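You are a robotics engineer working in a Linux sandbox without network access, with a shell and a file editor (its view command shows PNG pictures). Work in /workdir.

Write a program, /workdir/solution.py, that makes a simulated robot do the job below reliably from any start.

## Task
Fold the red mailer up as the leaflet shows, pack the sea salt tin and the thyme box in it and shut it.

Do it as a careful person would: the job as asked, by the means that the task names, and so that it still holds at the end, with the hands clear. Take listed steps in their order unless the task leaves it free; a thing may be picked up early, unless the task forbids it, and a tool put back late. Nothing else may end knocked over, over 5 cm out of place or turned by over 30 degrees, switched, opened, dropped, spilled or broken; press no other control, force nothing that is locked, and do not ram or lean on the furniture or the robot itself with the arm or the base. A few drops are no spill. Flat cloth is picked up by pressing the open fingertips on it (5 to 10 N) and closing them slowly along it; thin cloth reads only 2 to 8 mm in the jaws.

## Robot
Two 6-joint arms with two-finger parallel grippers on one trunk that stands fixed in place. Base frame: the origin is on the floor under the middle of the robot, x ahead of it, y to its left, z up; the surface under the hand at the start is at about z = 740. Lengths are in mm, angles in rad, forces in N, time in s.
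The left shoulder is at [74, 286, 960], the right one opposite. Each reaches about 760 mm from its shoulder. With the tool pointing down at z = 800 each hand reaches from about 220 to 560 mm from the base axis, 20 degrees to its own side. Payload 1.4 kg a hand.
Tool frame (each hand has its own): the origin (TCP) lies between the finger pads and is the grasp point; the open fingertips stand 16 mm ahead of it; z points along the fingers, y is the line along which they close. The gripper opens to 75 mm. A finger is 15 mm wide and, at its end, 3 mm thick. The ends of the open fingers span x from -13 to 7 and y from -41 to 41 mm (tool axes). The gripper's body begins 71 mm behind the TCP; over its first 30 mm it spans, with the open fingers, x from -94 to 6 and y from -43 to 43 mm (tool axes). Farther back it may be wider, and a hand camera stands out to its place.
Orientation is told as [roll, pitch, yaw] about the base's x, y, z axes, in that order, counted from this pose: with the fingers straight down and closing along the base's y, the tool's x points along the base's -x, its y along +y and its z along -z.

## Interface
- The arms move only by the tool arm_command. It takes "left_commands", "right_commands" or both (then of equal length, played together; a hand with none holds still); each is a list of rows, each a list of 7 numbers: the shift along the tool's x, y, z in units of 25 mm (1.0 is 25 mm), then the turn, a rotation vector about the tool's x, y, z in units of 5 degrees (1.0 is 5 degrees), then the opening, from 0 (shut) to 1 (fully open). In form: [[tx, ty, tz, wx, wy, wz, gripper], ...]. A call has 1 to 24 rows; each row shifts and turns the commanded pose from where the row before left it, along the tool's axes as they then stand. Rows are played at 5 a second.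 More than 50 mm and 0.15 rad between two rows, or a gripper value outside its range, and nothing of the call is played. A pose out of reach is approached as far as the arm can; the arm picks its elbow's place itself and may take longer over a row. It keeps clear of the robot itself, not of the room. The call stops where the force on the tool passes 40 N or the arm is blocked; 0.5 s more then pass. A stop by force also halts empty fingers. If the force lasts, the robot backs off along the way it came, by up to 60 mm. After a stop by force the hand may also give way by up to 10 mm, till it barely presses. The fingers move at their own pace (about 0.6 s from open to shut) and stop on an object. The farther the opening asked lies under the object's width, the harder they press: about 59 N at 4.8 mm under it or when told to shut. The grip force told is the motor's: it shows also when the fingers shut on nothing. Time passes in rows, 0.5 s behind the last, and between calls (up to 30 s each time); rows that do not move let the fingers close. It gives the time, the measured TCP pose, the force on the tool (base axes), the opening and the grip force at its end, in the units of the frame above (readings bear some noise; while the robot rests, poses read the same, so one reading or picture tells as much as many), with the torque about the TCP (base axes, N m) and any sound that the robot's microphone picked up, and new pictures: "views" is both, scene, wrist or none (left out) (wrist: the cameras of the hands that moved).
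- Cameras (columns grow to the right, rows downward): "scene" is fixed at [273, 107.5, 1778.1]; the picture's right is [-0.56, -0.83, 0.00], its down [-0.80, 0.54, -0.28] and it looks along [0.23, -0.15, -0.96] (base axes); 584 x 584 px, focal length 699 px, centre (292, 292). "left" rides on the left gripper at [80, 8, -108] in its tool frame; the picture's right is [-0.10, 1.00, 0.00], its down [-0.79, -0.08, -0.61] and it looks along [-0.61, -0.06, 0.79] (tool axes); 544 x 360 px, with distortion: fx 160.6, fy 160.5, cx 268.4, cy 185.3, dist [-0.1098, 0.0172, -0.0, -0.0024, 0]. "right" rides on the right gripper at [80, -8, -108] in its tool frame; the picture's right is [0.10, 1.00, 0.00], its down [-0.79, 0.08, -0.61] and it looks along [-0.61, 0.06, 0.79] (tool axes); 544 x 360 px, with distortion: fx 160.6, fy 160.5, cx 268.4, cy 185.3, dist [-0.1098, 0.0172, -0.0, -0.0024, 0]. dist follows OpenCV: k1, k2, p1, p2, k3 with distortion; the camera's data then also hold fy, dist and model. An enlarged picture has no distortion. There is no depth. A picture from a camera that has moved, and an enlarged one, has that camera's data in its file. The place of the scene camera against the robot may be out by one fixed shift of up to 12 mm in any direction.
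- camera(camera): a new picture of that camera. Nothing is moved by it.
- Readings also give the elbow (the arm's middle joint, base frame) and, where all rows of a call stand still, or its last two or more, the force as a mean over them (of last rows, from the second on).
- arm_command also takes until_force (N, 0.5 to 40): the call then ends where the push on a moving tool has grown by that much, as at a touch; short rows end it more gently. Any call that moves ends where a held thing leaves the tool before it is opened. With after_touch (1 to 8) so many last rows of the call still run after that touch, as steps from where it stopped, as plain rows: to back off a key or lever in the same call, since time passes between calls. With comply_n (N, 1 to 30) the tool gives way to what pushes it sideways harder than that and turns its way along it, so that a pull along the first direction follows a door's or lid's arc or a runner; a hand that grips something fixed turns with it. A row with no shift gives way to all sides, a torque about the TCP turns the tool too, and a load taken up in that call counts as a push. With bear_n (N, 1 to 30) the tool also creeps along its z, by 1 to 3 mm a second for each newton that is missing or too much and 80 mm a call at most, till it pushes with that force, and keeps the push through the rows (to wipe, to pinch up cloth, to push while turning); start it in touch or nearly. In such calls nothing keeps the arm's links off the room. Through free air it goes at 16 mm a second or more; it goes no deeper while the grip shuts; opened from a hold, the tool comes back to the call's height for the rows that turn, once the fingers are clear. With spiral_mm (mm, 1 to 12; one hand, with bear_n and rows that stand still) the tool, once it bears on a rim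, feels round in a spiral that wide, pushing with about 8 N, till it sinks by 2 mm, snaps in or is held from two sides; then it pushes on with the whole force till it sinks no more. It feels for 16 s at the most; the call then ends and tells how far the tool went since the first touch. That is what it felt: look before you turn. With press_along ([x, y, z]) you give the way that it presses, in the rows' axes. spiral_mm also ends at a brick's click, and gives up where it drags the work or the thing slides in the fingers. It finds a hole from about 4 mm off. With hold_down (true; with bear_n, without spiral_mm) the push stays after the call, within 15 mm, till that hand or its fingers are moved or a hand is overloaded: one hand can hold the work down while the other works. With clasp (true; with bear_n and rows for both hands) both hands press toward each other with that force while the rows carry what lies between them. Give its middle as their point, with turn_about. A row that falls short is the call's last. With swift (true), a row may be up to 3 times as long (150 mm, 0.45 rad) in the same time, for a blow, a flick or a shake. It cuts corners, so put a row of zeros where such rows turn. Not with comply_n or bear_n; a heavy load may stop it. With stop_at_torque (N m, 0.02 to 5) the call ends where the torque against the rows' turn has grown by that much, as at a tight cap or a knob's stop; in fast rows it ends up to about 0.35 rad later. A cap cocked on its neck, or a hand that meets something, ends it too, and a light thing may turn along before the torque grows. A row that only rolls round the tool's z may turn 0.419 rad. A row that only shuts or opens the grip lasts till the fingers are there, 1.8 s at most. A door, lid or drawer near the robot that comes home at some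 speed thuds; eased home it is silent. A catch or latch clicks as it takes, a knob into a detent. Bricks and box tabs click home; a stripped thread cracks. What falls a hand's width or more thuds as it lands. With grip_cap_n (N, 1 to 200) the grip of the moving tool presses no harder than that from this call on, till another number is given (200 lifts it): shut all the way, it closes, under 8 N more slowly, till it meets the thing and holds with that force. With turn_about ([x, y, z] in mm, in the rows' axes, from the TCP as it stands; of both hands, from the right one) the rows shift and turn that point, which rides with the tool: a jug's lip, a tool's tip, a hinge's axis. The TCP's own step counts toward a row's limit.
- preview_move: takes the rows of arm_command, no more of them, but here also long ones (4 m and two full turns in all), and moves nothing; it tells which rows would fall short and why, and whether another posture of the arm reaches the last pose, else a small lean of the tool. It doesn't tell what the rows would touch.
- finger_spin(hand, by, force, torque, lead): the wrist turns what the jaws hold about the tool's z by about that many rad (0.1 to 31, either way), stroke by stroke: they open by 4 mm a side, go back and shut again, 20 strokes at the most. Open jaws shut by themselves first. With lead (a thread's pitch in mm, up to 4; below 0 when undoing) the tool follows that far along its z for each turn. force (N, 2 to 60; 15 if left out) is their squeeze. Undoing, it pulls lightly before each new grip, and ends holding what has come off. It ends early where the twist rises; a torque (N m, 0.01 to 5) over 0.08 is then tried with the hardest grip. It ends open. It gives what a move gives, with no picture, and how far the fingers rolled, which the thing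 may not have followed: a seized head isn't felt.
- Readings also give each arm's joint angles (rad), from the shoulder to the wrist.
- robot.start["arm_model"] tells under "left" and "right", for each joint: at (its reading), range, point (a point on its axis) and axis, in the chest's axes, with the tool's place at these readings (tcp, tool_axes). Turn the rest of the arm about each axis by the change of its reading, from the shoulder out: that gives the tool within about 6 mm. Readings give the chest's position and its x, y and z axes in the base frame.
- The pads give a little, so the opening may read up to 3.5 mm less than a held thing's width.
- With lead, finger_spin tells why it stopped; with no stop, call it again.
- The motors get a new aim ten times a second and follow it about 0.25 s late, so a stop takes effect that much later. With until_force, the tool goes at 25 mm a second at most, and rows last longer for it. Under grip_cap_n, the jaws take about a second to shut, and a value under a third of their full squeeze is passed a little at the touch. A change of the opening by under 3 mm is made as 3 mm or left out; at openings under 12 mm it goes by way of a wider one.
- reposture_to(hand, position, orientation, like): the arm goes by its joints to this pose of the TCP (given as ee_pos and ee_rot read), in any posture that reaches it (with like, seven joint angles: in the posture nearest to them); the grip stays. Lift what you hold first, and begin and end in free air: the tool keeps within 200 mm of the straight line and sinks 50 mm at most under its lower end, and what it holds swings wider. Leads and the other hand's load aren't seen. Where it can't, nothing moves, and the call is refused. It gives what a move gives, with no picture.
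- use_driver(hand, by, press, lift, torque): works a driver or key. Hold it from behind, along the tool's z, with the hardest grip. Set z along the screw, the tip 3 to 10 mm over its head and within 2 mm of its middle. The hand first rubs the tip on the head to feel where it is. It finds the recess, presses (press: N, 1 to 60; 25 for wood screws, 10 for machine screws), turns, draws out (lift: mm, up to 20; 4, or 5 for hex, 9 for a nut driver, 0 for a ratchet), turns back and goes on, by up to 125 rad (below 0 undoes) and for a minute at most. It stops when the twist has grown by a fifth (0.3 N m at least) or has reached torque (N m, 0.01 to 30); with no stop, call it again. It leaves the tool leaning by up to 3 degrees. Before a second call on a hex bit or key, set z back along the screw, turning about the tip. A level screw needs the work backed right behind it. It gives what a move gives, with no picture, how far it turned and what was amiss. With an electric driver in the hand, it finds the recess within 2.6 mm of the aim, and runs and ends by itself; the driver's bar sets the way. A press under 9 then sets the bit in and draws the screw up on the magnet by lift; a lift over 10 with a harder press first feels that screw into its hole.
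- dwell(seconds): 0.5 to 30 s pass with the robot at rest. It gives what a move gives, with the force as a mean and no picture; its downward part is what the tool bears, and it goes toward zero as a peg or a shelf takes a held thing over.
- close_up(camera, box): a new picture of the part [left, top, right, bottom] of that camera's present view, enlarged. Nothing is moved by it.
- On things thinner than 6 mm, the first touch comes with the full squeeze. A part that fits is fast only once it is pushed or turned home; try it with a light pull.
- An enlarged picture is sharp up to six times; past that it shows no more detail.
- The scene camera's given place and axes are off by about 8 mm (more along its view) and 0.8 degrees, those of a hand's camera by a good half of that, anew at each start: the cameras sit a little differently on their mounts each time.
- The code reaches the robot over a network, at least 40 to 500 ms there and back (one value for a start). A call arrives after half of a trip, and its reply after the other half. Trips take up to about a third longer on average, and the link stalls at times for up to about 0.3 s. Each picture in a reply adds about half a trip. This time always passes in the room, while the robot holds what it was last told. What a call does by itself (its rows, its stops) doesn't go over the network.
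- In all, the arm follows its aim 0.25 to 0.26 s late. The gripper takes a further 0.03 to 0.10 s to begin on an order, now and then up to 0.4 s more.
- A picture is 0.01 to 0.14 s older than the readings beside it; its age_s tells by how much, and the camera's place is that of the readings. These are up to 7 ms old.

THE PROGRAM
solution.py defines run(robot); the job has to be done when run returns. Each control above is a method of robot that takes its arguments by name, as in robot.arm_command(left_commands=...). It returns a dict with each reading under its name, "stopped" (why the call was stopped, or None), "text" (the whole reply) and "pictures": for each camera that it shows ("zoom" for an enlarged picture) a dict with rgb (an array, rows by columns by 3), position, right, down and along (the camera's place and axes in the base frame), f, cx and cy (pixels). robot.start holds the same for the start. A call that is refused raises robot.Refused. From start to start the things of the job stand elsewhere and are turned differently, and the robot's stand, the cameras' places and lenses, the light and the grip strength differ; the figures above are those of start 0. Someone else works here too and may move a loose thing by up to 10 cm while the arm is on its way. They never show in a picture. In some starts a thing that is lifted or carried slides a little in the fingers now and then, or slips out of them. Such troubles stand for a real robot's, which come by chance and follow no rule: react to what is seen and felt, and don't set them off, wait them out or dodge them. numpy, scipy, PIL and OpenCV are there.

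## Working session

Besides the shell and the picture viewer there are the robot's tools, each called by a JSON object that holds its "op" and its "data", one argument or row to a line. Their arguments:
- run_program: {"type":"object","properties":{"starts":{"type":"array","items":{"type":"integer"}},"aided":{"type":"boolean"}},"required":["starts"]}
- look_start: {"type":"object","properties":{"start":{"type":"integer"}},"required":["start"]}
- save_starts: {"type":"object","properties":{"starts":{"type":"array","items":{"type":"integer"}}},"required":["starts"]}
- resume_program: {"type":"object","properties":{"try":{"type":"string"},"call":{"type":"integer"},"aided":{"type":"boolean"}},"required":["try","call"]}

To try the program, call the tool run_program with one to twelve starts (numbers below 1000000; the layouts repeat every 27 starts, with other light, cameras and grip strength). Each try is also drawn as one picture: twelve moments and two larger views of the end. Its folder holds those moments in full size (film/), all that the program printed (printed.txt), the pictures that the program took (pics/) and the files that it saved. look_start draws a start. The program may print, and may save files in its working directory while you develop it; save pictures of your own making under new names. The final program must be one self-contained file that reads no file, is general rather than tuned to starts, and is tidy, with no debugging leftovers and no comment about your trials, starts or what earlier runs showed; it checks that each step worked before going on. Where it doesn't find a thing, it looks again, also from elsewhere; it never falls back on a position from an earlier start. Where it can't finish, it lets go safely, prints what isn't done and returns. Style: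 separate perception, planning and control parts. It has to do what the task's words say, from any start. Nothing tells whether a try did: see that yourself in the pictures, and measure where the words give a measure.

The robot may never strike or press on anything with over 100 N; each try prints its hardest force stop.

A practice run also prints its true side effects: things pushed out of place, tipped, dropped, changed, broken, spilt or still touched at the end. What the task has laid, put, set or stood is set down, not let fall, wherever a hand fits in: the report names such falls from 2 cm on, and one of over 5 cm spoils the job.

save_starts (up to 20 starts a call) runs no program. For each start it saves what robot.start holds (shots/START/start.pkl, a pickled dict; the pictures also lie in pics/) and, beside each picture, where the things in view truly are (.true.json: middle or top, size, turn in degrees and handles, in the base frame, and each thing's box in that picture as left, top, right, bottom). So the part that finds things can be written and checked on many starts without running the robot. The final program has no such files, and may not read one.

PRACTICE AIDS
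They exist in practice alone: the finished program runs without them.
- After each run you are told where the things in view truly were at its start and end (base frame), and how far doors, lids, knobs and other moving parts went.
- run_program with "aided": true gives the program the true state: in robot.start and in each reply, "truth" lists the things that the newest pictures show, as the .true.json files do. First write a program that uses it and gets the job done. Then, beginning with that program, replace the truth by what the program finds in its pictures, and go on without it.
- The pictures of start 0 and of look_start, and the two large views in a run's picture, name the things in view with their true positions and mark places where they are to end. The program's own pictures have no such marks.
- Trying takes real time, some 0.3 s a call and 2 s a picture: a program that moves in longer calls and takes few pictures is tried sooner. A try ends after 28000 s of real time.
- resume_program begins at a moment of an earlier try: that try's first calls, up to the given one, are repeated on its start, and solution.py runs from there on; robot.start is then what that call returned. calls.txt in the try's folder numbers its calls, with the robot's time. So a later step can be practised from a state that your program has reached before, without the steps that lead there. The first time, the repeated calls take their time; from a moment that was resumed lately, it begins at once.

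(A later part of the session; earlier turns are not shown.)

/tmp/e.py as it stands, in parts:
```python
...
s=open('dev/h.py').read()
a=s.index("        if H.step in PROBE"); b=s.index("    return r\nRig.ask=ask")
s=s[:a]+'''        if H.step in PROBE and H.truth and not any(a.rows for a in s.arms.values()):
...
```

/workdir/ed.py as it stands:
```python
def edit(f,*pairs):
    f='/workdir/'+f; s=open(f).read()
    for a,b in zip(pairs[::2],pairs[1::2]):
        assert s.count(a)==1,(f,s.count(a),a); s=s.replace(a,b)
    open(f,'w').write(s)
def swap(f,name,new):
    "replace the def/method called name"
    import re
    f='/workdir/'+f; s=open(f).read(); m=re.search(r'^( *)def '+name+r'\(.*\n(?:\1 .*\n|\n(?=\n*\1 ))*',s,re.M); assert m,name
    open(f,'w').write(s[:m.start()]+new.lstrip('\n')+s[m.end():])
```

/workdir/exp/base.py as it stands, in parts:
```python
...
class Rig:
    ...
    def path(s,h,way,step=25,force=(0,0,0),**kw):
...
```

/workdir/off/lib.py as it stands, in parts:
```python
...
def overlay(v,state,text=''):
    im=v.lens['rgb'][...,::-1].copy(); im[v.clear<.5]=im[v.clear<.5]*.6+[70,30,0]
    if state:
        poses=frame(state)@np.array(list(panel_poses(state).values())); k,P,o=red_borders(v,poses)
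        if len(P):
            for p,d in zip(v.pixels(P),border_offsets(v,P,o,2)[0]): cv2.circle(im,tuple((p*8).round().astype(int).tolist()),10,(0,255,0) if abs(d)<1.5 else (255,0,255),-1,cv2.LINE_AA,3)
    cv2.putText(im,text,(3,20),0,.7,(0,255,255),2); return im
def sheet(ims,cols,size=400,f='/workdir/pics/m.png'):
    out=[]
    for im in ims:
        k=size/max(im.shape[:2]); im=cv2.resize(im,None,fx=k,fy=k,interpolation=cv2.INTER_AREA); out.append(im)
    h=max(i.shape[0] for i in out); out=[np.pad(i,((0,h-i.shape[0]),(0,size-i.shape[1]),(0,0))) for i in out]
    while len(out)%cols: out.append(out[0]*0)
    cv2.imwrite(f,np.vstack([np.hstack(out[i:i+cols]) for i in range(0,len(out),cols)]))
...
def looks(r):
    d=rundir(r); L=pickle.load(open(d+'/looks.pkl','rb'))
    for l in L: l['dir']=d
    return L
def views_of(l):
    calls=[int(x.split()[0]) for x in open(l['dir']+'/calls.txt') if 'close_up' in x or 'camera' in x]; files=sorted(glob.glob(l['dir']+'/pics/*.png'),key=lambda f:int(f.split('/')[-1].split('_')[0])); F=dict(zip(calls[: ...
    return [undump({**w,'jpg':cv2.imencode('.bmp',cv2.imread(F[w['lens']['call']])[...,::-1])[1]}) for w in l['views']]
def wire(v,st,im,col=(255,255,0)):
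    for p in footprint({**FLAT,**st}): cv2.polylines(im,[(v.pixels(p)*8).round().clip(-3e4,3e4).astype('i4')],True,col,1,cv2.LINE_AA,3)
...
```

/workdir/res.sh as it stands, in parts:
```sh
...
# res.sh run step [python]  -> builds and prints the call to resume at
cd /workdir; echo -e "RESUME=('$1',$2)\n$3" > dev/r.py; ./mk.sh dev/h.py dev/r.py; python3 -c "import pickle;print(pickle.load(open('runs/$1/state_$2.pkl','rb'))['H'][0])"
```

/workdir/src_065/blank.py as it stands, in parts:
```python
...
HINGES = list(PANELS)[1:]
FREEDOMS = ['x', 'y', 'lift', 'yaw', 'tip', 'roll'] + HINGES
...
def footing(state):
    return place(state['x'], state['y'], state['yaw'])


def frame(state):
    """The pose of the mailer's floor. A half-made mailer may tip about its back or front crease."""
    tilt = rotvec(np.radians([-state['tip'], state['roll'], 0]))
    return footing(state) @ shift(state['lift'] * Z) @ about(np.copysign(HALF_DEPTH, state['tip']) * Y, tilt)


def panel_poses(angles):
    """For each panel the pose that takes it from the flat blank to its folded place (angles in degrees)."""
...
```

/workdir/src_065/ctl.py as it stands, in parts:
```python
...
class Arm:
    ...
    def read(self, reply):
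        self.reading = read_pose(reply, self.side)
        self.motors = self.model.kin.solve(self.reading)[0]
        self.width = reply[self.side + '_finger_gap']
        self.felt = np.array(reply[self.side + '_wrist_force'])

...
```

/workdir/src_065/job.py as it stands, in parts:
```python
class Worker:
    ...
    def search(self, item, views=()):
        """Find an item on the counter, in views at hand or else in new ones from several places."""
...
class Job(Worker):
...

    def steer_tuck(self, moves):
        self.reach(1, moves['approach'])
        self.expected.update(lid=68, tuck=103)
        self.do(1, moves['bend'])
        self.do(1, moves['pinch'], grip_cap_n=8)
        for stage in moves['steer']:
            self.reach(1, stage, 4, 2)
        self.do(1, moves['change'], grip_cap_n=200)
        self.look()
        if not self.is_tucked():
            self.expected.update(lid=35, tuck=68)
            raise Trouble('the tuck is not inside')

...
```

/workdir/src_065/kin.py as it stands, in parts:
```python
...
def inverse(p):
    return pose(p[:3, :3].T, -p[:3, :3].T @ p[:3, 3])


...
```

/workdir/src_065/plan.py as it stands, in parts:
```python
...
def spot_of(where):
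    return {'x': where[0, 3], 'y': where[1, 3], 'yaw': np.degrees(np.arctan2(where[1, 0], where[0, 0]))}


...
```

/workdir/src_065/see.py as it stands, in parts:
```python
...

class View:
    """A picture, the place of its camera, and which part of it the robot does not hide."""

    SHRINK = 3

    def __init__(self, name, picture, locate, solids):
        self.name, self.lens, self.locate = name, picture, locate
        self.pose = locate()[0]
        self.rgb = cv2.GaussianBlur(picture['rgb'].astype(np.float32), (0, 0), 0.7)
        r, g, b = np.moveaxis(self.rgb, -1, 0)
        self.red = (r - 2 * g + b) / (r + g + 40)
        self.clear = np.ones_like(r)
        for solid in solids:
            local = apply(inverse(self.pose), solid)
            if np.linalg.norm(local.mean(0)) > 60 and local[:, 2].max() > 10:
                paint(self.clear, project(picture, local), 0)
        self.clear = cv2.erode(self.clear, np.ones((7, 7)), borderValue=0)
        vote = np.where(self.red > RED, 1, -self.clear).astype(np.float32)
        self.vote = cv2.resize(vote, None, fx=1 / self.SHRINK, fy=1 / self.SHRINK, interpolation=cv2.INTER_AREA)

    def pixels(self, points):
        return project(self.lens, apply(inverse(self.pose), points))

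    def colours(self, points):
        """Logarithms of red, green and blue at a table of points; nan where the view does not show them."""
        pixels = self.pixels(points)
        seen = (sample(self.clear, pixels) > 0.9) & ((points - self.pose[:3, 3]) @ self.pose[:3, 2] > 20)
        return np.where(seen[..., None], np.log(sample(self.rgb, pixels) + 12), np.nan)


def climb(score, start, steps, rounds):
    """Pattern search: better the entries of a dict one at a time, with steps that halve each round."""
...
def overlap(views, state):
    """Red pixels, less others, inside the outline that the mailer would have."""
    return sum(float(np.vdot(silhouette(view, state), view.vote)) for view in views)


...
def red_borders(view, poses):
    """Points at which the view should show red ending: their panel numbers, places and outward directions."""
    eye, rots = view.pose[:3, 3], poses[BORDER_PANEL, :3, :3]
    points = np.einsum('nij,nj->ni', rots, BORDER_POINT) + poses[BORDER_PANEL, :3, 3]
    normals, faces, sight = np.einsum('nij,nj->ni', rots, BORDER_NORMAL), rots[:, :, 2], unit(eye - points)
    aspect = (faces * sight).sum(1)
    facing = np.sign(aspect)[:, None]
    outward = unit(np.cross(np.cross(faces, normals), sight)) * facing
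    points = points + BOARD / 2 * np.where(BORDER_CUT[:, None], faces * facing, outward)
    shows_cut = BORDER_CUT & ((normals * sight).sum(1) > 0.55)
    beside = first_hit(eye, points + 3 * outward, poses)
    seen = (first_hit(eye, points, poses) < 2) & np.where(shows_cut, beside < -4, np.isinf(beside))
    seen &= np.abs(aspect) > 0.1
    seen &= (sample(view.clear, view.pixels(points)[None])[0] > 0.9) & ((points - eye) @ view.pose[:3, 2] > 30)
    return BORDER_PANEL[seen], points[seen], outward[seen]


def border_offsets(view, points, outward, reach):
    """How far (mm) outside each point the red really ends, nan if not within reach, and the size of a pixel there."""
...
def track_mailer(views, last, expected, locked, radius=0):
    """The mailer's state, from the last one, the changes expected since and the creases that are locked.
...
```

```bash
cd /workdir && for s in 3 4 14 21; do echo "== $s"; ./lg.py 065_start$s 22 22 full | grep -E "steer|hold_side|shut:1 l" | cut -c1-100 | sed 's/steer_tuck//' | tr '\n' ';'; echo; done; for s in 1 2 3 4 16 21 22 14; do echo -n "$s: "; grep -E "latch:(7|11)" runs/065_start$s/log.txt | awk '{ if ($0 ~ /latch:7/) n=0; else n++; if ($0 ~ /click/) printf "%d ", n }'; grep -E "LOOK fold_wing" runs/065_start$s/log.txt | grep -oE "[LR]w=[-0-9()]+" | tr '\n' ' '; echo; done
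```

```text
== 3
533 shut:1 l m57,-16,31 g14 F0,-8,-3;534 shut:1 l m-1,4,0 g0 F1,-10,-3;535 shut:1 l m0,0,1 g0 F2,-11,-1 r m-1,-2,1 g0 F0,-12,0;539 shut:1 l m-1,0,0 g0 F-3,-8,1;543 shut:1 l m-1,4,1 g0 F-2,2,4;544 shut:1 l m1,1,-1 g0 F0,8,-2;545 shut:1 l m1,-1,0 g0 F0,8,-3;546 :1 l m0,-1,3 g0 F-1,0,22 r m-3,-2,2 g62 F6,-10,-3;547 :1 r m-1,2,3 g62 F5,-8,-2;548 :1 r m0,1,0 g62 F-2,1,4;549 :3 r m3,3,-10 g62 F5,-13,-2;550 :4 r m4,10,-16 g50 F-6,16,-2;551 :6 r m6,14,1 g50 F-4,9,0;552 :6 r m5,14,1 g50 F-4,11,0;553 :6 r m5,12,1 g50 F-2,9,0;554 :6 r m4,14,12 g47 F1,1,7;555 :6 r m3,13,12 g47 F2,2,6;556 :6 r m3,11,11 g48 F5,-1,7;557 :7 r m-1,22,18 g71 F4,-3,6;560 L :8 s80 l95 r83 @413,2,-93 e0,0,0 ld=39;560 ## 22!:the tuck is not inside;569 shut:1 l m-3,2,0 g0 F3,-11,-2 r m0,-1,3 g0 F0,-11,-1;573 shut:1 l m0,2,2 g0 F-2,-5,3;574 shut:1 l m0,4,1 g0 F-2,1,4;575 shut:1 l m0,2,-1 g0 F0,9,-1;579 shut:1 l m2,2,4 g0 F0,-5,2;580 shut:1 l m1,0,-1 g0 F0,-6,2;581 :1 l m-1,0,2 g0 F0,0,23 r m-3,0,2 g62 F6,-7,-2;582 :1 r m-1,1,-1 g62 F-2,2,3;583 :3 r m0,5,3 g62 F5,-12,-1;584 :4 r m1,1,2 g41 F-5,9,3;585 :6 r m3,-4,0 g37 F-5,4,1;586 :6 r m2,-3,2 g40 F0,-2,6;587 :6 r m1,-2,-1 g40 F1,-4,7;588 :6 r m1,3,6 g38 F2,-1,6;589 :6 r m-1,5,8 g38 F8,-5,5;590 :6 r m-1,3,3 g38 F7,-5,5;591 :7 r m-2,7,3 g70 F4,-3,4;594 L :8 s79 l81 r71 @412,2,-93 e0,0,0 ld=70(69) tk=105(104);
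== 4
541 shut:1 l m58,-14,28 g14 F0,-7,-1;542 shut:1 l m-2,3,-3 g0 F2,-10,0;543 shut:1 l m-1,-1,-1 g0 F2,-11,-1 r m4,-1,-1 g0 F0,12,0;547 shut:1 l m0,0,0 g0 F-2,-8,1;551 shut:1 l m0,3,1 g0 F0,1,3;552 shut:1 l m0,1,-2 g0 F-1,0,3;553 shut:1 l m0,-2,-3 g0 F1,9,-3;554 shut:1 l m0,-4,-1 g0 F0,0,-5;555 :1 l m-2,-1,-2 g0 F-1,-2,20 r m3,-3,-4 g62 F8,-11,-4;556 :1 r m0,2,2 g62 F8,-11,-5;557 :1 r m-2,0,1 g62 F-1,1,3;558 :1 r m-2,0,1 g62 F0,0,3;559 :3 r m4,0,-8 g62 F5,-12,-2;560 :4 r m5,10,-14 g52 F-6,17,1;561 :6 r m7,15,0 g51 F-5,8,0;562 :6 r m6,15,1 g52 F-4,11,0;563 :6 r m6,12,2 g52 F-2,11,1;564 :6 r m9,13,9 g50 F2,1,7;565 :6 r m8,12,9 g50 F5,0,7;566 :6 r m7,10,7 g50 F6,2,8;567 :7 r m4,24,15 g71 F6,-3,4;570 L :8 s49 l94 r66 @410,4,-95 e-3,-1,-1 ld=40(37) tk=72(76);570 ## 22!:the tuck is not inside;579 shut:1 l m0,0,0 g0 F0,-9,-1 r m2,0,1 g0 F-1,-9,-1;583 shut:1 l m1,-2,-1 g0 F-1,-1,2;584 shut:1 l m-1,0,-4 g0 F2,8,-2;585 shut:1 l m-1,2,-1 g0 F1,7,-4;586 shut:1 l m0,0,1 g0 F1,0,-5;590 shut:1 l m0,2,3 g0 F0,0,3;591 shut:1 l m1,1,0 g0 F0,1,3;592 :1 l m-3,2,-3 g0 F-1,0,21 r m1,0,0 g62 F5,-6,-3;593 :3 r m1,3,3 g62 F5,-10,0;594 :4 r m2,2,2 g40 F-6,8,3;595 :6 r m5,-4,0 g39 F-5,4,2;596 :6 r m3,0,2 g39 F2,-1,6;597 :6 r m5,2,2 g39 F1,-3,7;598 :6 r m4,4,2 g39 F1,-2,7;599 :6 r m0,4,4 g39 F7,-4,6;600 :7 r m0,10,6 g70 F5,-4,3;603 L :8 s72 l96 r82 @410,3,-96 e-3,-1,0 ld=64(63) tk=104(106) Lw=95(90);
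== 14
722 shut:1 l m60,-13,32 g14 F1,-7,-1;723 shut:1 l m-1,3,-3 g0 F2,-10,0;724 shut:1 l m0,-2,-1 g0 F2,-11,-2 r m0,-6,-1 g0 F1,7,0;728 shut:1 l m-2,-1,-2 g0 F-2,-6,2;729 shut:1 l m-1,4,-2 g0 F-1,-2,-4;730 shut:1 l m0,1,0 g0 F0,7,-2;734 shut:1 l m1,-3,1 g0 F-2,-4,2;735 shut:1 l m1,-1,0 g0 F-2,-9,1;736 :1 l m-1,4,1 g0 F-1,-1,23 r m-2,-3,1 g62 F6,-10,-4;737 :1 r m1,2,3 g62 F7,-12,-5;738 :1 r m2,-2,-2 g62 F-1,1,2;739 :1 r m0,-1,-2 g62 F-1,0,3;740 :3 r m0,3,-3 g62 F4,-13,0;741 :4 r m3,10,-16 g50 F-8,17,0;742 :6 r m5,17,1 g48 F-6,10,-1;743 :6 r m5,15,1 g49 F1,4,0;744 :6 r m5,13,1 g49 F0,7,-1;745 :6 r m4,13,13 g47 F0,3,6;746 :6 r m3,13,13 g47 F2,1,6;747 :6 r m3,11,11 g47 F4,0,8;748 :7 r m0,21,18 g69 F5,-3,4;751 L :8 s93 l94 r52 @411,2,-95 e0,1,0 ld=40(38) tk=54(55);751 ## 22!:the tuck is not inside;760 shut:1 l m-3,0,-3 g0 F-3,11,-1 r m1,-2,1 g0 F1,11,0;764 shut:1 l m-1,-1,-1 g0 F-1,1,5;768 shut:1 l m-1,1,-1 g0 F0,0,3;769 shut:1 l m-1,1,-1 g0 F-1,0,2;770 shut:1 l m0,-3,-2 g0 F-2,-2,2;771 shut:1 l m0,-3,-2 g0 F-1,-1,2;772 :1 l m-2,3,1 g0 F-1,-1,21 r m-3,-3,2 g62 F6,-6,-2;773 :1 r m-2,-1,2 g62 F6,-6,0;774 :1 r m-1,0,1 g62 F7,-9,-3;775 :3 r m3,3,1 g62 F5,-11,1;776 :4 r m2,-2,1 g39 F-4,9,2;777 :6 r m4,-9,-3 g39 F-5,3,2;778 :6 r m3,-6,-2 g39 F5,-7,2;779 :6 r m1,1,-1 g39 F6,-8,2;780 :6 r m0,2,5 g39 F-1,0,5;781 :6 r m0,2,4 g39 F0,-4,7;782 :6 r m-1,2,3 g39 F1,-4,6;783 :7 r m0,5,3 g71 F3,-2,2;786 L :8 s86 l89 r70 @411,3,-96 e0,1,0 ld=71(70) tk=104;
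== 21
582 shut:1 l m59,-16,29 g14 F1,-7,-2;583 shut:1 l m0,3,-2 g0 F1,-11,-2;584 shut:1 l m1,-1,-1 g0 F2,-11,-1 r m3,-4,0 g0 F1,12,0;588 shut:1 l m0,-3,-2 g0 F-3,-9,2;589 shut:1 l m1,2,0 g0 F-2,-7,1;590 shut:1 l m1,1,0 g0 F-2,-9,1;594 shut:1 l m0,-1,0 g0 F0,0,3;595 :1 l m1,-1,1 g0 F-2,-1,22 r m-2,0,1 g62 F7,-10,-3;596 :3 r m2,1,-2 g62 F7,-14,0;597 :4 r m3,0,-4 g38 F-5,11,1;598 :6 r m6,1,3 g38 F-3,6,4;599 :6 r m5,1,2 g38 F1,0,8;600 :6 r m4,3,2 g38 F9,-7,5;601 :6 r m5,0,4 g38 F0,1,7;602 :6 r m4,2,2 g39 F7,-5,7;603 :6 r m2,2,1 g39 F8,-5,6;604 :7 r m2,7,3 g71 F3,-3,3;607 L :8 s83 l83 r88 @416,1,-91 e-1,0,0 ld=69 tk=104;
1: 2 2 Lw=85(86) Lw=98(98) Rw=89(90) 
2: 6 8 
3: 7 2 Lw=92(92) Lw=85(92) Rw=89(92) 
4: 2 6 Lw=90(90) Rw=96(97) 
16: 2 2 Lw=84(92) Lw=84(103) Lw=87(104) Lw=98(104) Rw=88(88) 
21: 8 2 Lw=89(91) Lw=85(91) Lw=87(91) Rw=92(92) 
22: 2 2 Lw=87(95) Lw=88(95) Lw=90(95) Rw=89(88) 
14: 2 6 Lw=91(93) Rw=93(93) 
```

```bash
cd /workdir && sed -n 30,60p off/lib.py; cat off/show.py off/pc.py; ./lg.py 065_start16 19 21 | cut -c1-140
```

```text
    return L
def views_of(l):
    calls=[int(x.split()[0]) for x in open(l['dir']+'/calls.txt') if 'close_up' in x or 'camera' in x]; files=sorted(glob.glob(l['dir']+'/pics/*.png'),key=lambda f:int(f.split('/')[-1].split('_')[0])); F=dict(zip(calls[::-1],files[::-1]))
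    return [undump({**w,'jpg':cv2.imencode('.bmp',cv2.imread(F[w['lens']['call']])[...,::-1])[1]}) for w in l['views']]
def wire(v,st,im,col=(255,255,0)):
    for p in footprint({**FLAT,**st}): cv2.polylines(im,[(v.pixels(p)*8).round().clip(-3e4,3e4).astype('i4')],True,col,1,cv2.LINE_AA,3)
    return im
"show.py size run:call ..."
exec(open('/workdir/off/lib.py').read())
ims=[]
for a in sys.argv[2:]:
    r,n=a.split(':'); l=[l for l in looks(r) if l['n']==int(n)][0]; st=l['got'] or {**l['last'],**l['truth']}
    ims+=[overlay(v,st,a) for v in views_of(l)]
sheet(ims,3,int(sys.argv[1]))
"pc.py run size cols call..."
import sys; exec(open('/workdir/off/lib.py').read())
d=rundir(sys.argv[1]); calls=[int(x.split()[0]) for x in open(d+'/calls.txt') if 'close_up' in x or 'camera' in x]; files=sorted(glob.glob(d+'/pics/*.png'),key=lambda f:int(f.split('/')[-1].split('_')[0])); F=dict(zip(calls[::-1],files[::-1]))
ims=[]
for c in sys.argv[4:]:
    im=cv2.imread(F[int(c)]); cv2.putText(im,c,(3,30),0,1,(0,255,255),2); ims.append(im)
sheet(ims,int(sys.argv[3]),int(sys.argv[2]))
432 L hold_front:7 s77 l95 r77 @424,-7,-90 e1,0,0
445 L hold_front:16 s88 l97 r68 @421,5,-90 e1,1,1
451 L hold_tuck:5 s90 l98 r81 @421,4,-89 e2,2,1
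461 L fold_tuck:10 s90 l71 r77 @421,4,-89 e2,2,1 ld=-2(-5) tk=69
476 L fold_wing:15 s84 l70 r84 @421,4,-90 e2,1,1 Lw=84(92)
476 ## 20#2
491 L fold_wing:15 s85 l67 r82 @421,4,-90 e2,1,1 Lw=84(103)
491 ## 20#3
505 L fold_wing:15 s83 l70 r85 @421,3,-90 e1,1,1
510 L fold_wing:4 s86 l68 r76 @421,2,-90 e3,2,0 ld=-10(-11) Lw=98(104)
516 L hold_tuck:5 s90 l86 r69 @421,3,-90 e1,1,0
522 L fold_wing:9 s94 l89 r80 @421,3,-90 e2,0,0 ld=-6
536 L fold_wing:15 s95 l91 r78 @421,3,-90 e1,0,1 Rw=88
```

```bash
cd /workdir && python3 off/show.py 520 065_start16:491 065_start16:536
```

```text
(no output)
```

View /workdir/pics/m.png

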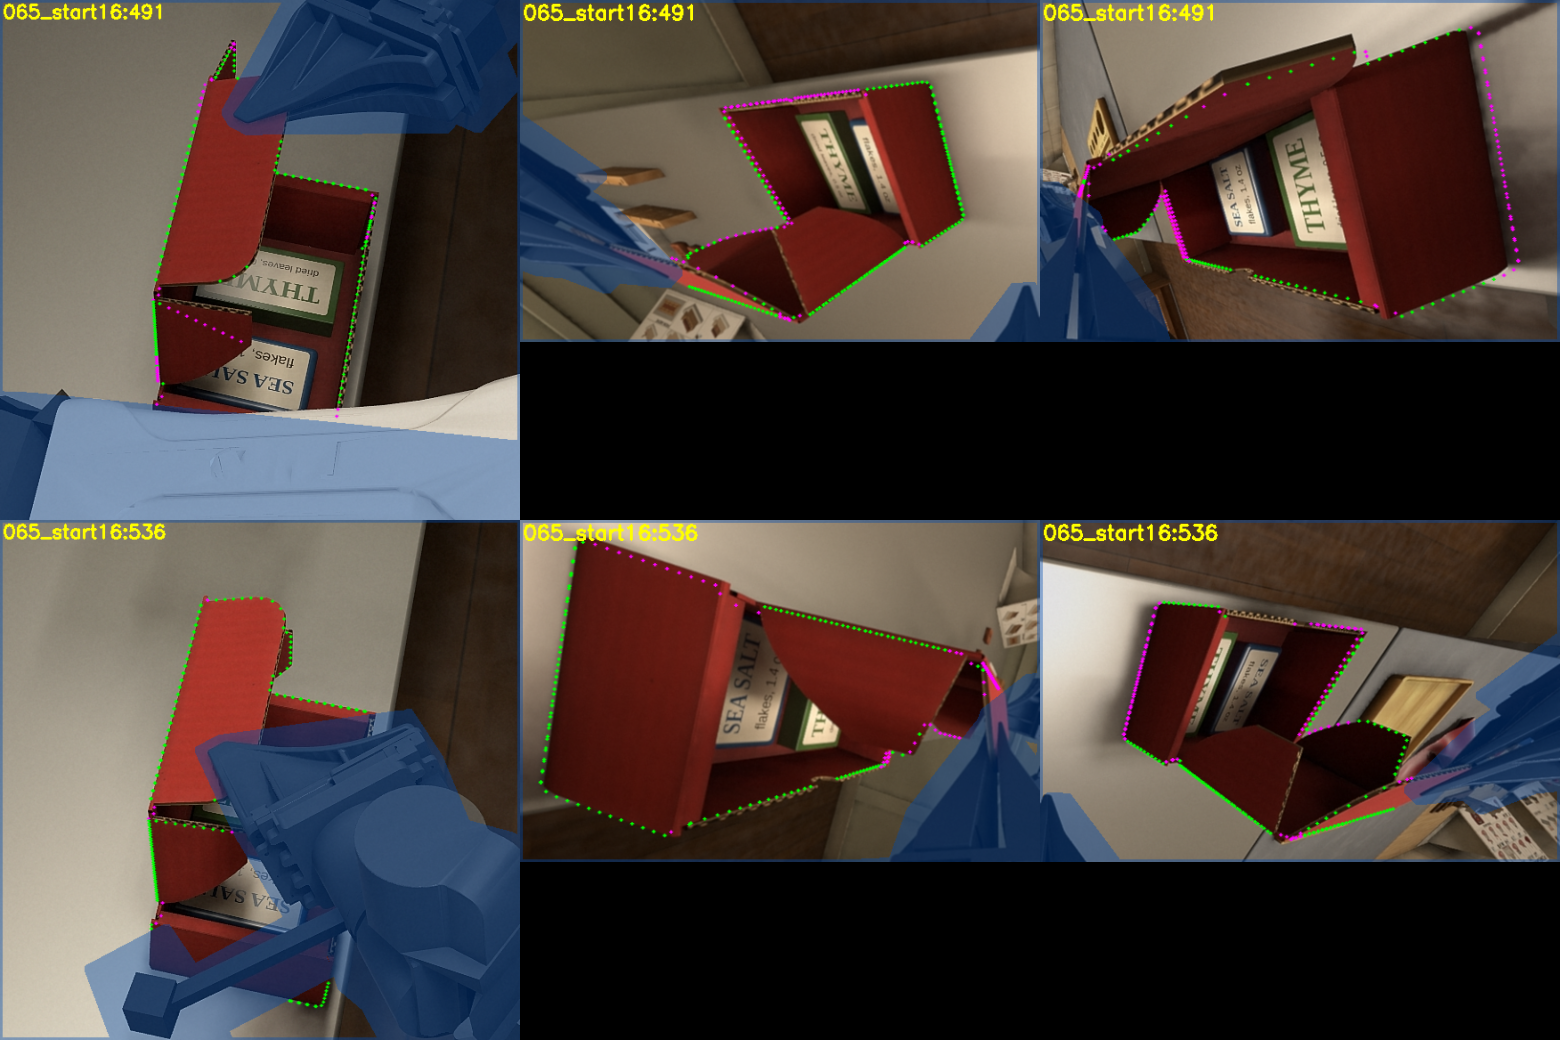

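```bash
cd /workdir && cat > off/ev.py <<'E'
"ev.py runglob [rerun filter]: tracker errors by place"
exec(open('/workdir/off/lib.py').read())
import multiprocessing as mp,collections,re
def sh(k): return k[0]+k[-1] if isinstance(k,str) else 'LR'[k[1]>0]+''.join(w[0] for w in k[0].split('_'))
if len(sys.argv)>3: exec(open(sys.argv[3]).read())
_f=fit_mailer
def fit_mailer(*a,**k):
    global TL; r=_f(*a,**k); TL=r; return r
def one(d):
    out=[]
    for l in looks(os.path.basename(d)):
        if not l.get('truth') or 'last' not in l: continue
        g=l['got']; q=0; t0=time.process_time()
        if len(sys.argv)>2:
            if not re.search(sys.argv[2],l['where']): continue
            V=views_of(l); t0=time.process_time(); g=track_mailer(V,l['last'],l['expected'],*l['more']); q=TL[1][:,0].sum()/TL[1][:,1].sum()
        T=l['truth']; e={}
        if g:
            e=spot_of(inverse(footing(T))@footing(g)); e|={sh(k):g[k]-T[k] for k in HINGES if k in T and k in l['expected'] and k[0] not in('top','inner')}
        out.append((l['where'].split(':')[0],d.split('start')[1]+':%d'%l['n'],e,q,time.process_time()-t0))
    return out
R=sum(mp.Pool(2).map(one,sorted(glob.glob('/workdir/runs/'+sys.argv[1]))),[]); by=collections.defaultdict(list)
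for r in R: by[r[0]].append(r)
for w,rs in by.items():
    P=np.array([np.hypot(r[2]['x'],r[2]['y']) for r in rs if r[2]]); Hh=np.array([abs(v) for r in rs for k,v in r[2].items() if k not in('x','y','yaw')] or [0])
    print(w,len(rs),'pos %.1f/%.1f hinge %.1f/%.0f q%.2f/%.2f t%.1f'%(P.mean(),P.max(),Hh.clip(0,20).mean(),Hh.max(),np.mean([r[3] for r in rs]),min(r[3] for r in rs),np.mean([r[4] for r in rs])),*['%s(%s)'%(r[1],' '.join('%s%.0f'%kv for kv in r[2].items() if abs(kv[1])>(3.5 if len(kv[0])==1 else 5)) or 'LOST') for r in rs if not r[2] or any(abs(v)>(3.5 if len(k)==1 else 5) for k,v in r[2].items())][:9])
E
python3 off/ev.py '065*'
```

```text
bring_blank 28 pos 0.8/2.3 hinge 0.0/0 q0.00/0.00 t0.0
complete 16 pos 1.3/4.7 hinge 0.5/1 q0.00/0.00 t0.0 3:568(y5)
flip 76 pos 1.0/4.6 hinge 0.7/2 q0.00/0.00 t0.0 2:136(y-5) 4:143(y-4)
raise_front 16 pos 1.9/4.3 hinge 0.5/1 q0.00/0.00 t0.0 1:192(y-4) 2:177(y-4)
raise_back 50 pos 1.7/2.9 hinge 1.2/9 q0.00/0.00 t0.0 1:221(ld7) 1:225(bk-6 ld9) 3:170(ld5) 3:174(ld6) 3:178(ld7)
hold_front 70 pos 1.4/3.7 hinge 1.7/11 q0.00/0.00 t0.0 1:335(ft10) 16:277(ft10) 3:297(ft11) 3:403(y4) 4:308(ft11)
fold_ear 32 pos 1.3/2.6 hinge 1.2/3 q0.00/0.00 t0.0
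lift_side 16 pos 1.3/3.4 hinge 6.2/41 q0.00/0.00 t0.0 2:360(Lo-41) 21:381(Lo-40) 22:289(Ro8) 22:378(Lo-40) 3:337(Lo-34) 4:351(Lo9)
roll_side 16 pos 2.2/4.4 hinge 0.7/5 q0.00/0.00 t0.0 1:401(y4) 3:356(y4)
pack 44 pos 1.5/3.9 hinge 0.0/0 q0.00/0.00 t0.0 3:373(y4)
hold_tuck 14 pos 1.5/2.7 hinge 0.0/0 q0.00/0.00 t0.0
fold_tuck 7 pos 1.4/2.5 hinge 1.1/3 q0.00/0.00 t0.0
fold_wing 31 pos 1.8/7.2 hinge 2.3/20 q0.00/0.00 t0.0 16:476(Lw-8) 16:491(Lw-20) 16:505(Lw-16) 22:532(Lw-8) 3:502(y7) 3:532(y4)
shut 29 pos 1.7/5.2 hinge 1.1/7 q0.00/0.00 t0.0 16:573(ld-7) 3:538(y5) 3:542(y4)
steer_tuck 12 pos 1.7/3.1 hinge 1.2/4 q0.00/0.00 t0.0 1:631(LOST)
```

```bash
cd /workdir && grep -h "LOOK lift_side" runs/065_*/log.txt | grep -oE "[LR]o=[-0-9()]+" | tr '\n' ' '; ./lg.py 065_start22 15 16 full | cut -c1-90 | head -22; python3 off/show.py 480 065_start22:378 065_start3:538
```

```text
Ro=37(37) Lo=36(36) Ro=39(39) Lo=37(37) Ro=37(37) Lo=36(36) Ro=37(37) Lo=37(79) Ro=38(38) Lo=35(75) Ro=45(36) Lo=38(78) Ro=38(37) Lo=43(77) Ro=36(36) Lo=45(36) 370 lift_side:4 l m-1,-1,-1 g0 F4,-6,5
371 lift_side:5 l m1,-2,-1 g0 F-4,5,-6
372 lift_side:6 l m4,-4,1 g0 F-1,-1,-5
373 lift_side:6 l m2,-2,1 g0 F1,-2,-5
374 lift_side:7 l m1,10,5 g0 F0,2,-3
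375 lift_side:8 l m5,8,2 g0 F0,-7,0
378 L lift_side:8 s88 l76 r92 @401,-9,-90 e0,1,0 Lo=38(78)
379 roll_side:9 l m2,-6,-2 g10 F-1,6,-5
380 roll_side:9 l m0,2,0 g10 F0,5,-5
381 roll_side:9 l m0,4,0 g10 F3,-1,-6
382 roll_side:11 l m8,-4,4 g40 F-2,-2,-4
383 roll_side:11 l m3,-1,2 g40 F0,-1,-4
384 roll_side:11 l m1,1,0 g30 F-3,-4,5
385 roll_side:11
386 latch:3 l m-2,-4,-4 g48 F0,0,3
387 latch:3 l m-2,-3,-4 g48 F1,-2,-2
388 latch:3 l m0,-2,-3 g48 F0,-2,-4
389 latch:6 l m3,-1,0 g30 F1,0,-7
390 latch:7 l m-1,-1,2 g8 F5,5,-3
391 latch:11 l m-1,-1,4 g9 F1,0,5
392 latch:11 l m2,-1,0 g9 F1,1,12 heard: click, click
393 latch:13 l m-2,-1,-3 g9 F-3,-5,-1
```

View /workdir/pics/m.png

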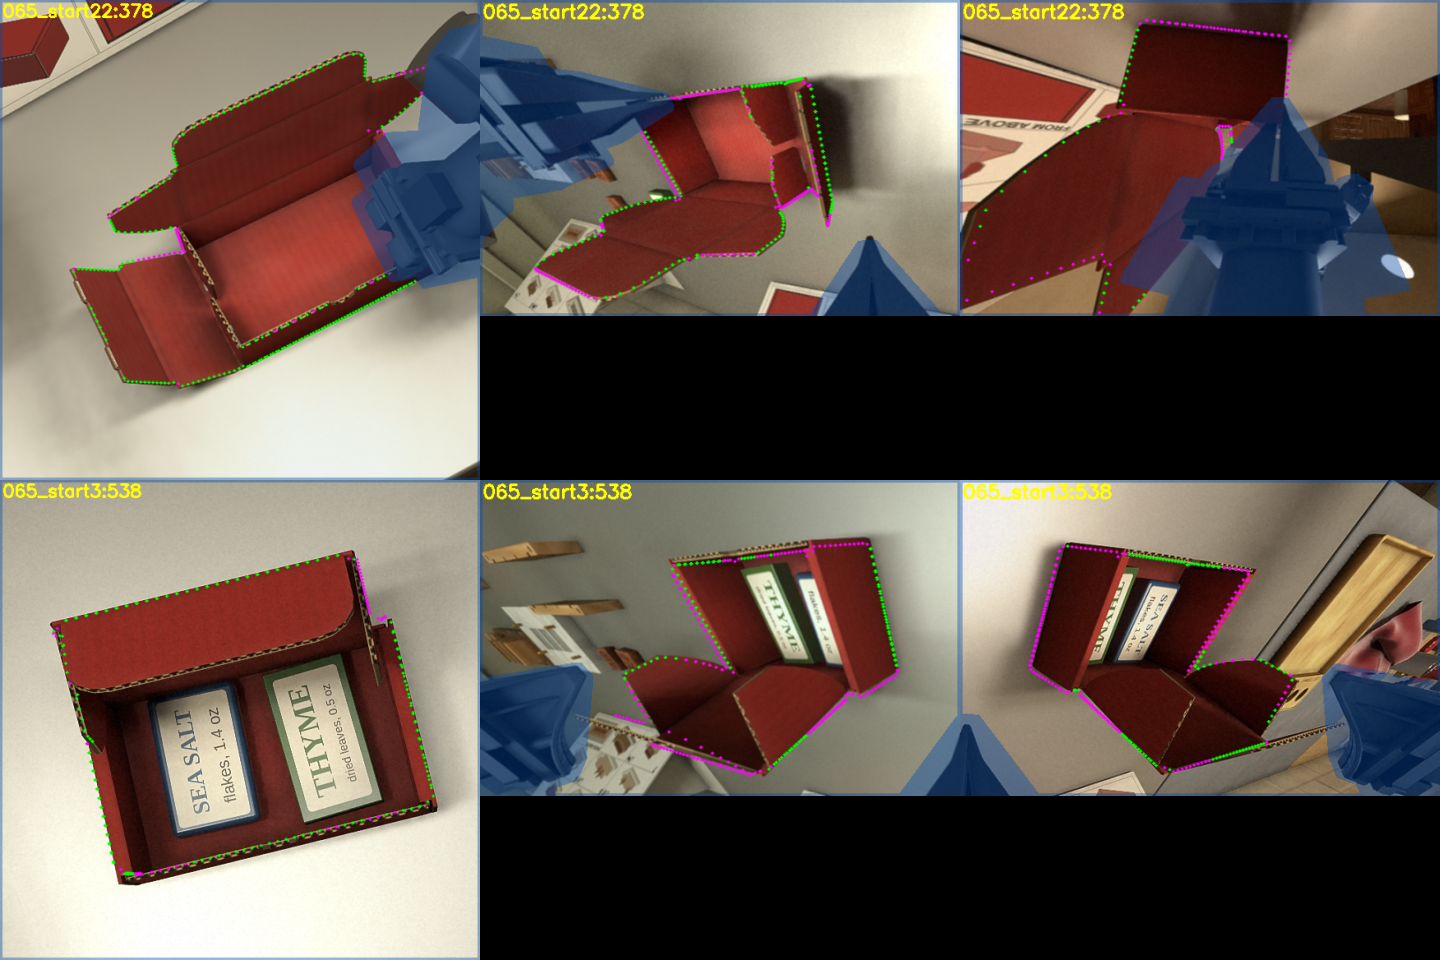

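```bash
cd /workdir && cat > off/v1.py <<'E'
def support(views, state):
    poses = frame(state) @ np.array(list(panel_poses(state).values()))
    total = 0
    for view in views:
        _, points, outward = red_borders(view, poses)
        if len(points):
            offsets, grain = border_offsets(view, points, outward, 3)
            total += (np.nan_to_num(np.exp(-(offsets / np.hypot(1.5, 1.5*grain)) ** 2)) - 0.4).sum()
    return total
def track_mailer(views, last, expected, locked, radius=0):
    guess = {**last, **expected, **locked}
    loose = [key for key in HINGES if key in expected and key not in locked]
    steps = {key: step for key, step in dict(x=8, y=8, yaw=4, tip=4, back=6, lid=6).items() if key not in locked}

    def score(state):
        return overlap(views, state) - 0.5 * sum(abs(state[key] - guess[key]) for key in HINGES)

    def improve(state):
        offsets = range(-radius, radius + 1, 40)
        state = max(({**state, 'x': state['x'] + x, 'y': state['y'] + y} for x in offsets for y in offsets), key=score)
        for _ in range(2):
            state = climb(score, state, steps, 2)[0]
            for key in loose:
                state = max([state] + [{**state, key: angle} for angle in range(-20, 151, 10)], key=score)
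        return climb(score, state, {**steps, **dict.fromkeys(loose, 8)}, 3)[0]

    def refine(state):
        spreads = {**dict.fromkeys(FREEDOMS, 3), 'x': 8, 'y': 8, **dict.fromkeys([*locked, 'lift', 'roll', 'tip'], 0.3)}
        prior = {**state, **locked, 'lift': 0, 'roll': 0, 'tip': 0}
        if abs(state['tip']) > 2:
            spreads['tip'], spreads['roll'], prior['tip'] = 4, 1, state['tip']
        return fit_mailer(views, state, prior, spreads, (8, 6, 4, 3, 2, 2))

    rough = max((improve({**{key: guess[key] + share * (last[key] - guess[key]) for key in guess}, **locked})
                 for share in ((0, 0.5, 1) if expected else (0,))), key=score)
    merit=lambda fit: fit[1].sum(0) @ (1, -0.5)
    fits=[refine(rough),refine(guess)]
    state = refine(max(fits,key=merit)[0])[0]
    for key in loose:
        state = max(({**state, key: state[key] + change} for change in range(-24,25,4)), key=lambda t: support(views,t)-0.1*abs(t[key]-state[key]))
    state,tally=refine(state)
    found, sought = tally.sum(0)
    return state if found > max(60, 0.65 * sought) else None
E
F='fold_wing|shut|steer|roll_side|lift_side|complete'; time python3 off/ev.py '065*' $F;  python3 off/ev.py '065*' $F off/v1.py
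```

```text
complete 16 pos 1.4/4.7 hinge 0.5/1 q0.73/0.08 t0.3 1:96(LOST) 22:86(LOST) 3:568(y5)
lift_side 16 pos 1.5/2.0 hinge 15.7/54 q0.54/0.20 t0.3 1:293(LOST) 1:378(LOST) 14:222(LOST) 14:304(Lo53) 16:229(LOST) 16:318(Lo54) 2:272(LOST) 2:360(Lo11) 21:284(LOST)
roll_side 16 pos 1.9/4.3 hinge 0.6/2 q0.76/0.61 t0.3 1:315(LOST) 1:401(y4) 16:254(LOST) 3:274(y4)
fold_wing 31 pos 1.8/7.2 hinge 2.3/20 q0.82/0.70 t0.4 16:476(Lw-8) 16:491(Lw-20) 16:505(Lw-16) 22:532(Lw-8) 3:502(y7) 3:532(y4)
shut 29 pos 1.7/5.2 hinge 1.1/7 q0.82/0.68 t0.3 16:573(ld-7) 3:538(y5) 3:542(y4)
steer_tuck 12 pos 1.7/3.1 hinge 1.2/4 q0.79/0.64 t0.7 1:631(LOST)
complete 16 pos 1.4/4.8 hinge 0.9/2 q0.74/0.11 t0.6 1:96(LOST) 22:86(LOST) 3:568(y5)
lift_side 16 pos 1.7/2.9 hinge 16.4/54 q0.55/0.22 t0.6 1:293(LOST) 1:378(Lo54) 14:222(LOST) 14:304(Lo53) 16:229(LOST) 16:318(Lo54) 2:272(LOST) 2:360(Lo11) 21:284(LOST)
roll_side 16 pos 1.9/4.5 hinge 0.6/2 q0.76/0.62 t0.5 1:315(LOST) 1:401(y4) 16:254(LOST) 3:274(y4)
fold_wing 31 pos 1.8/7.1 hinge 1.1/11 q0.82/0.72 t0.9 22:532(Lw-6) 3:502(y7) 3:532(y5 Rw-11)
shut 29 pos 1.7/5.2 hinge 5.7/17 q0.82/0.70 t0.6 1:642(tk17) 16:573(tk17) 21:615(tk9) 3:538(y5) 3:602(tk17)
steer_tuck 12 pos 1.7/3.1 hinge 1.5/5 q0.80/0.67 t1.3 1:634(tk-5)
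real	0m27.213s
user	0m48.159s
sys	0m0.305s
```

```bash
cd /workdir && python3 - <<'E'
from ed import *
edit('dev/h.py',"more=a,","more=(dict(a[0]),*a[1:]),")
edit('off/lib.py',"    for l in L: l['dir']=d\n","""    for l in L:
        l['dir']=d
        if 'more' in l and d.split('/')[-1]<'066':
            k={k:v for k,v in l['more'][0].items() if (l['last']['top',k[1]]>80 if len(k)==2 else min(l['last']['top',1],l['last']['top',-1])>80)}
            l['more']=(k|{('top',s):0 for s in(-1,1) if ('top',s) not in k and ('top',s) not in l['expected']},*l['more'][1:])
""")
E
cat > off/t19.py <<'E'
exec(open('/workdir/off/lib.py').read()); exec(open('/workdir/off/v1.py').read())
ims=[]
for r,n in((3,538),(3,502),(1,401),(2,136),(2,177)):
    l=[l for l in looks('065_start%d'%r) if l['n']==n][0]; V=views_of(l); T={**l['got'],**l['truth']}; locked=l['more'][0]
    for st in (l['got'],T):
        spreads = {**dict.fromkeys(FREEDOMS, 3), 'x': 8, 'y': 8, **dict.fromkeys([*locked, 'lift', 'roll', 'tip'], 0.3)}
        if st['tip']>2: spreads['tip']=4
        g,t=fit_mailer(V,st,{**st,**locked},spreads,(8,6,4,3,2,2)); print(r,n,np.round(list(spot_of(inverse(footing(T))@footing(g)).values()),1),t.T.ravel(),round(support(V,g)),{k:(round(g[k]),round(T[k])) for k in('lift','tip','back','lid','tuck','front')})
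    if n==538: ims+=[overlay(v,g) for v in V]
sheet(ims,3,520)
E
python3 off/t19.py
```

```text
3 538 [-0.4  5.3 -0.4] [176. 158. 190. 247. 243. 255.] 175 {'lift': (-1, 0), 'tip': (0, 0), 'back': (90, 90), 'lid': (-10, -14), 'tuck': (76, 67), 'front': (90, 90)}
3 538 [-0.5  2.3 -0.7] [171. 162. 204. 248. 239. 244.] 190 {'lift': (0, 0), 'tip': (0, 0), 'back': (91, 90), 'lid': (-13, -14), 'tuck': (66, 67), 'front': (91, 90)}
3 502 [ 0.7  7.  -0.1] [216. 179. 153. 254. 267. 237.] 204 {'lift': (0, 0), 'tip': (0, 0), 'back': (91, 91), 'lid': (-11, -11), 'tuck': (64, 67), 'front': (90, 90)}
3 502 [ 0.5  4.4 -0.7] [171. 176. 176. 256. 269. 237.] 189 {'lift': (-1, 0), 'tip': (0, 0), 'back': (90, 91), 'lid': (-10, -11), 'tuck': (64, 67), 'front': (90, 90)}
1 401 [-0.6  4.5 -0.8] [126. 207. 120. 175. 267. 128.] 160 {'lift': (0, 0), 'tip': (0, 0), 'back': (90, 89), 'lid': (1, 1), 'tuck': (0, 0), 'front': (100, 89)}
1 401 [-0.3  1.7 -0.6] [ 87. 195. 116. 156. 242. 125.] 137 {'lift': (1, 0), 'tip': (0, 0), 'back': (89, 89), 'lid': (2, 1), 'tuck': (0, 0), 'front': (89, 89)}
2 136 [-0.1 -4.7  0.6] [278. 252. 228. 280. 273. 258.] 420 {'lift': (0, 0), 'tip': (19, 19), 'back': (19, 19), 'lid': (0, 0), 'tuck': (-1, -1), 'front': (20, 20)}
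2 136 [-0.1 -4.7  0.6] [278. 252. 228. 280. 273. 258.] 421 {'lift': (0, 0), 'tip': (19, 19), 'back': (19, 19), 'lid': (0, 0), 'tuck': (-1, -1), 'front': (20, 20)}
2 177 [ 0.8 -4.2  0.4] [356. 223. 218. 358. 300. 229.] 398 {'lift': (0, 0), 'tip': (19, 19), 'back': (19, 19), 'lid': (0, 0), 'tuck': (-1, 0), 'front': (82, 83)}
2 177 [ 0.8 -4.2  0.4] [356. 223. 218. 358. 300. 229.] 399 {'lift': (0, 0), 'tip': (19, 19), 'back': (19, 19), 'lid': (0, 0), 'tuck': (-1, 0), 'front': (82, 83)}
```

View /workdir/pics/m.png

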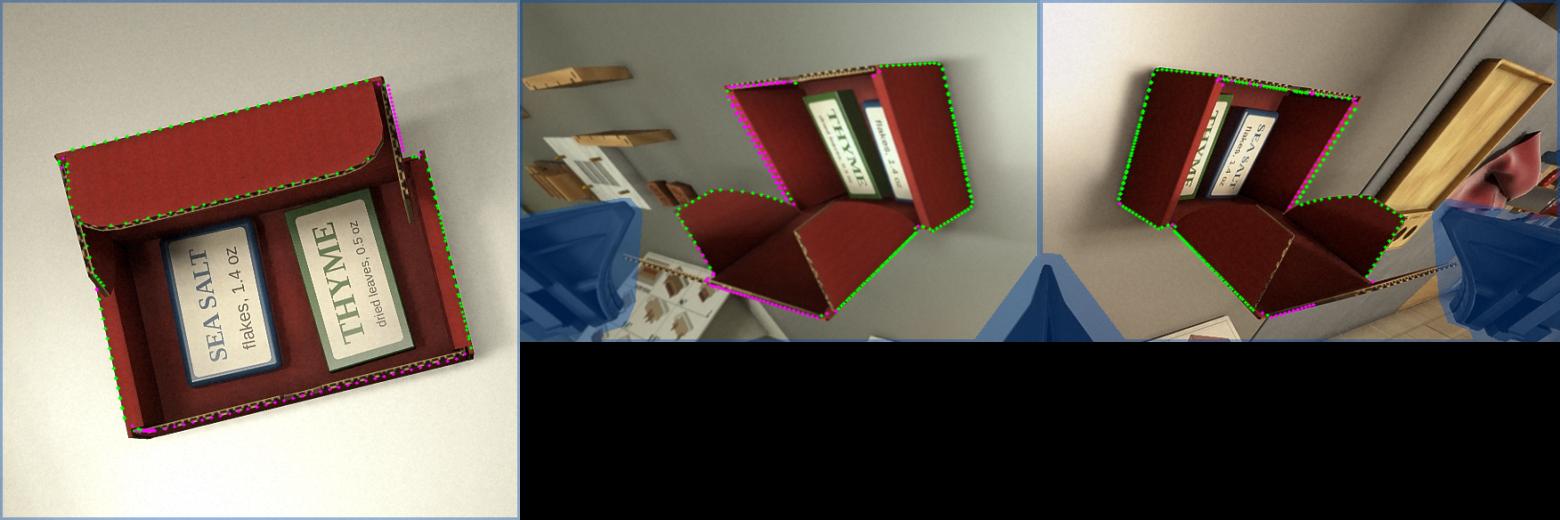

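```bash
cd /workdir && sed -i 's/@footing(g)); e|=/@frame(g)); e|=/' off/ev.py && python3 - <<'E'
s=open('/workdir/off/ev.py').read()
s=s.replace("k[0] not in('top','inner')}","k[0] not in('top','inner') and not (k[0]=='outer' and 70<T[k]<82)}")
s+="""P=np.array([np.hypot(r[2]['x'],r[2]['y']) for r in R if r[2]]); print('ALL',P.mean().round(2),(P>3).sum(),np.mean([r[3] for r in R]).round(3))\n"""
open('/workdir/off/ev.py','w').write(s)
E
cat > off/v2.py <<'E'
exec(open('/workdir/src/see.py').read().replace('np.abs(aspect) > 0.1','np.abs(aspect) > 0.25').replace('class View','class View2'))
E
python3 off/ev.py '065*' . | grep -E '\(|ALL'; python3 off/ev.py '065*' . off/v2.py | grep -E '\(|ALL'
```

```text
complete 16 pos 1.3/4.7 hinge 0.5/1 q0.84/0.68 t0.3 3:568(y5)
raise_back 50 pos 1.6/2.9 hinge 1.2/9 q0.85/0.71 t0.6 1:221(ld7) 1:225(bk-6 ld9) 3:170(ld5) 3:174(ld6) 3:178(ld7)
hold_front 70 pos 1.4/3.7 hinge 1.7/11 q0.85/0.69 t0.3 1:335(ft10) 16:277(ft10) 3:297(ft11) 3:403(y4) 4:308(ft11)
lift_side 16 pos 1.3/3.4 hinge 1.6/9 q0.84/0.67 t0.5 22:289(Ro8) 4:351(Lo9)
roll_side 16 pos 2.2/4.4 hinge 0.7/5 q0.86/0.72 t1.4 1:401(y4) 3:356(y4)
pack 44 pos 1.5/3.9 hinge 0.0/0 q0.84/0.74 t0.1 3:373(y4)
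fold_wing 31 pos 1.8/7.2 hinge 2.3/20 q0.82/0.70 t0.4 16:476(Lw-8) 16:491(Lw-20) 16:505(Lw-16) 22:532(Lw-8) 3:502(y7) 3:532(y4)
shut 29 pos 1.7/5.2 hinge 1.1/7 q0.82/0.68 t0.3 16:573(ld-7) 3:538(y5) 3:542(y4)
steer_tuck 12 pos 1.7/3.1 hinge 1.2/4 q0.79/0.64 t0.7 1:631(LOST)
ALL 1.39 14 0.87
complete 16 pos 1.5/4.8 hinge 0.7/1 q0.84/0.78 t0.3 1:433(y5) 3:568(y5)
raise_back 50 pos 1.6/2.9 hinge 1.3/9 q0.86/0.74 t0.6 1:221(ld7) 1:225(bk-6 ld9) 3:170(ld5) 3:174(ld6) 3:178(ld7)
hold_front 70 pos 1.7/5.5 hinge 2.0/11 q0.87/0.77 t0.3 1:335(ft6) 1:408(y4) 1:420(y5) 16:277(ft10) 3:297(ft11) 3:403(y4) 3:465(y5) 4:308(ft11)
roll_side 16 pos 2.4/4.7 hinge 0.7/5 q0.87/0.77 t1.3 1:401(y5) 3:274(y4)
pack 44 pos 1.9/6.4 hinge 0.0/0 q0.85/0.76 t0.1 1:448(y5) 1:470(y5) 1:483(y4) 1:506(y4) 3:373(y4) 3:396(y4) 3:428(y4) 3:448(y6)
hold_tuck 14 pos 1.8/5.5 hinge 0.0/0 q0.84/0.76 t0.1 3:472(y5)
fold_wing 31 pos 2.0/7.3 hinge 3.6/23 q0.82/0.70 t0.4 14:689(Lw-10) 16:476(Lw-12) 16:491(Lw-23) 16:505(Lw-20) 22:532(Lw-8) 22:564(Rw7) 3:502(y7) 3:517(y4) 3:532(y5)
shut 29 pos 2.1/5.1 hinge 1.4/7 q0.82/0.72 t0.2 16:573(ld-7) 3:538(y5) 3:542(y5) 3:572(y5) 3:578(y4) 3:602(y4)
steer_tuck 12 pos 1.7/4.4 hinge 1.2/3 q0.79/0.61 t0.7 1:631(LOST) 1:634(LOST)
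ALL 1.53 32 0.877
```

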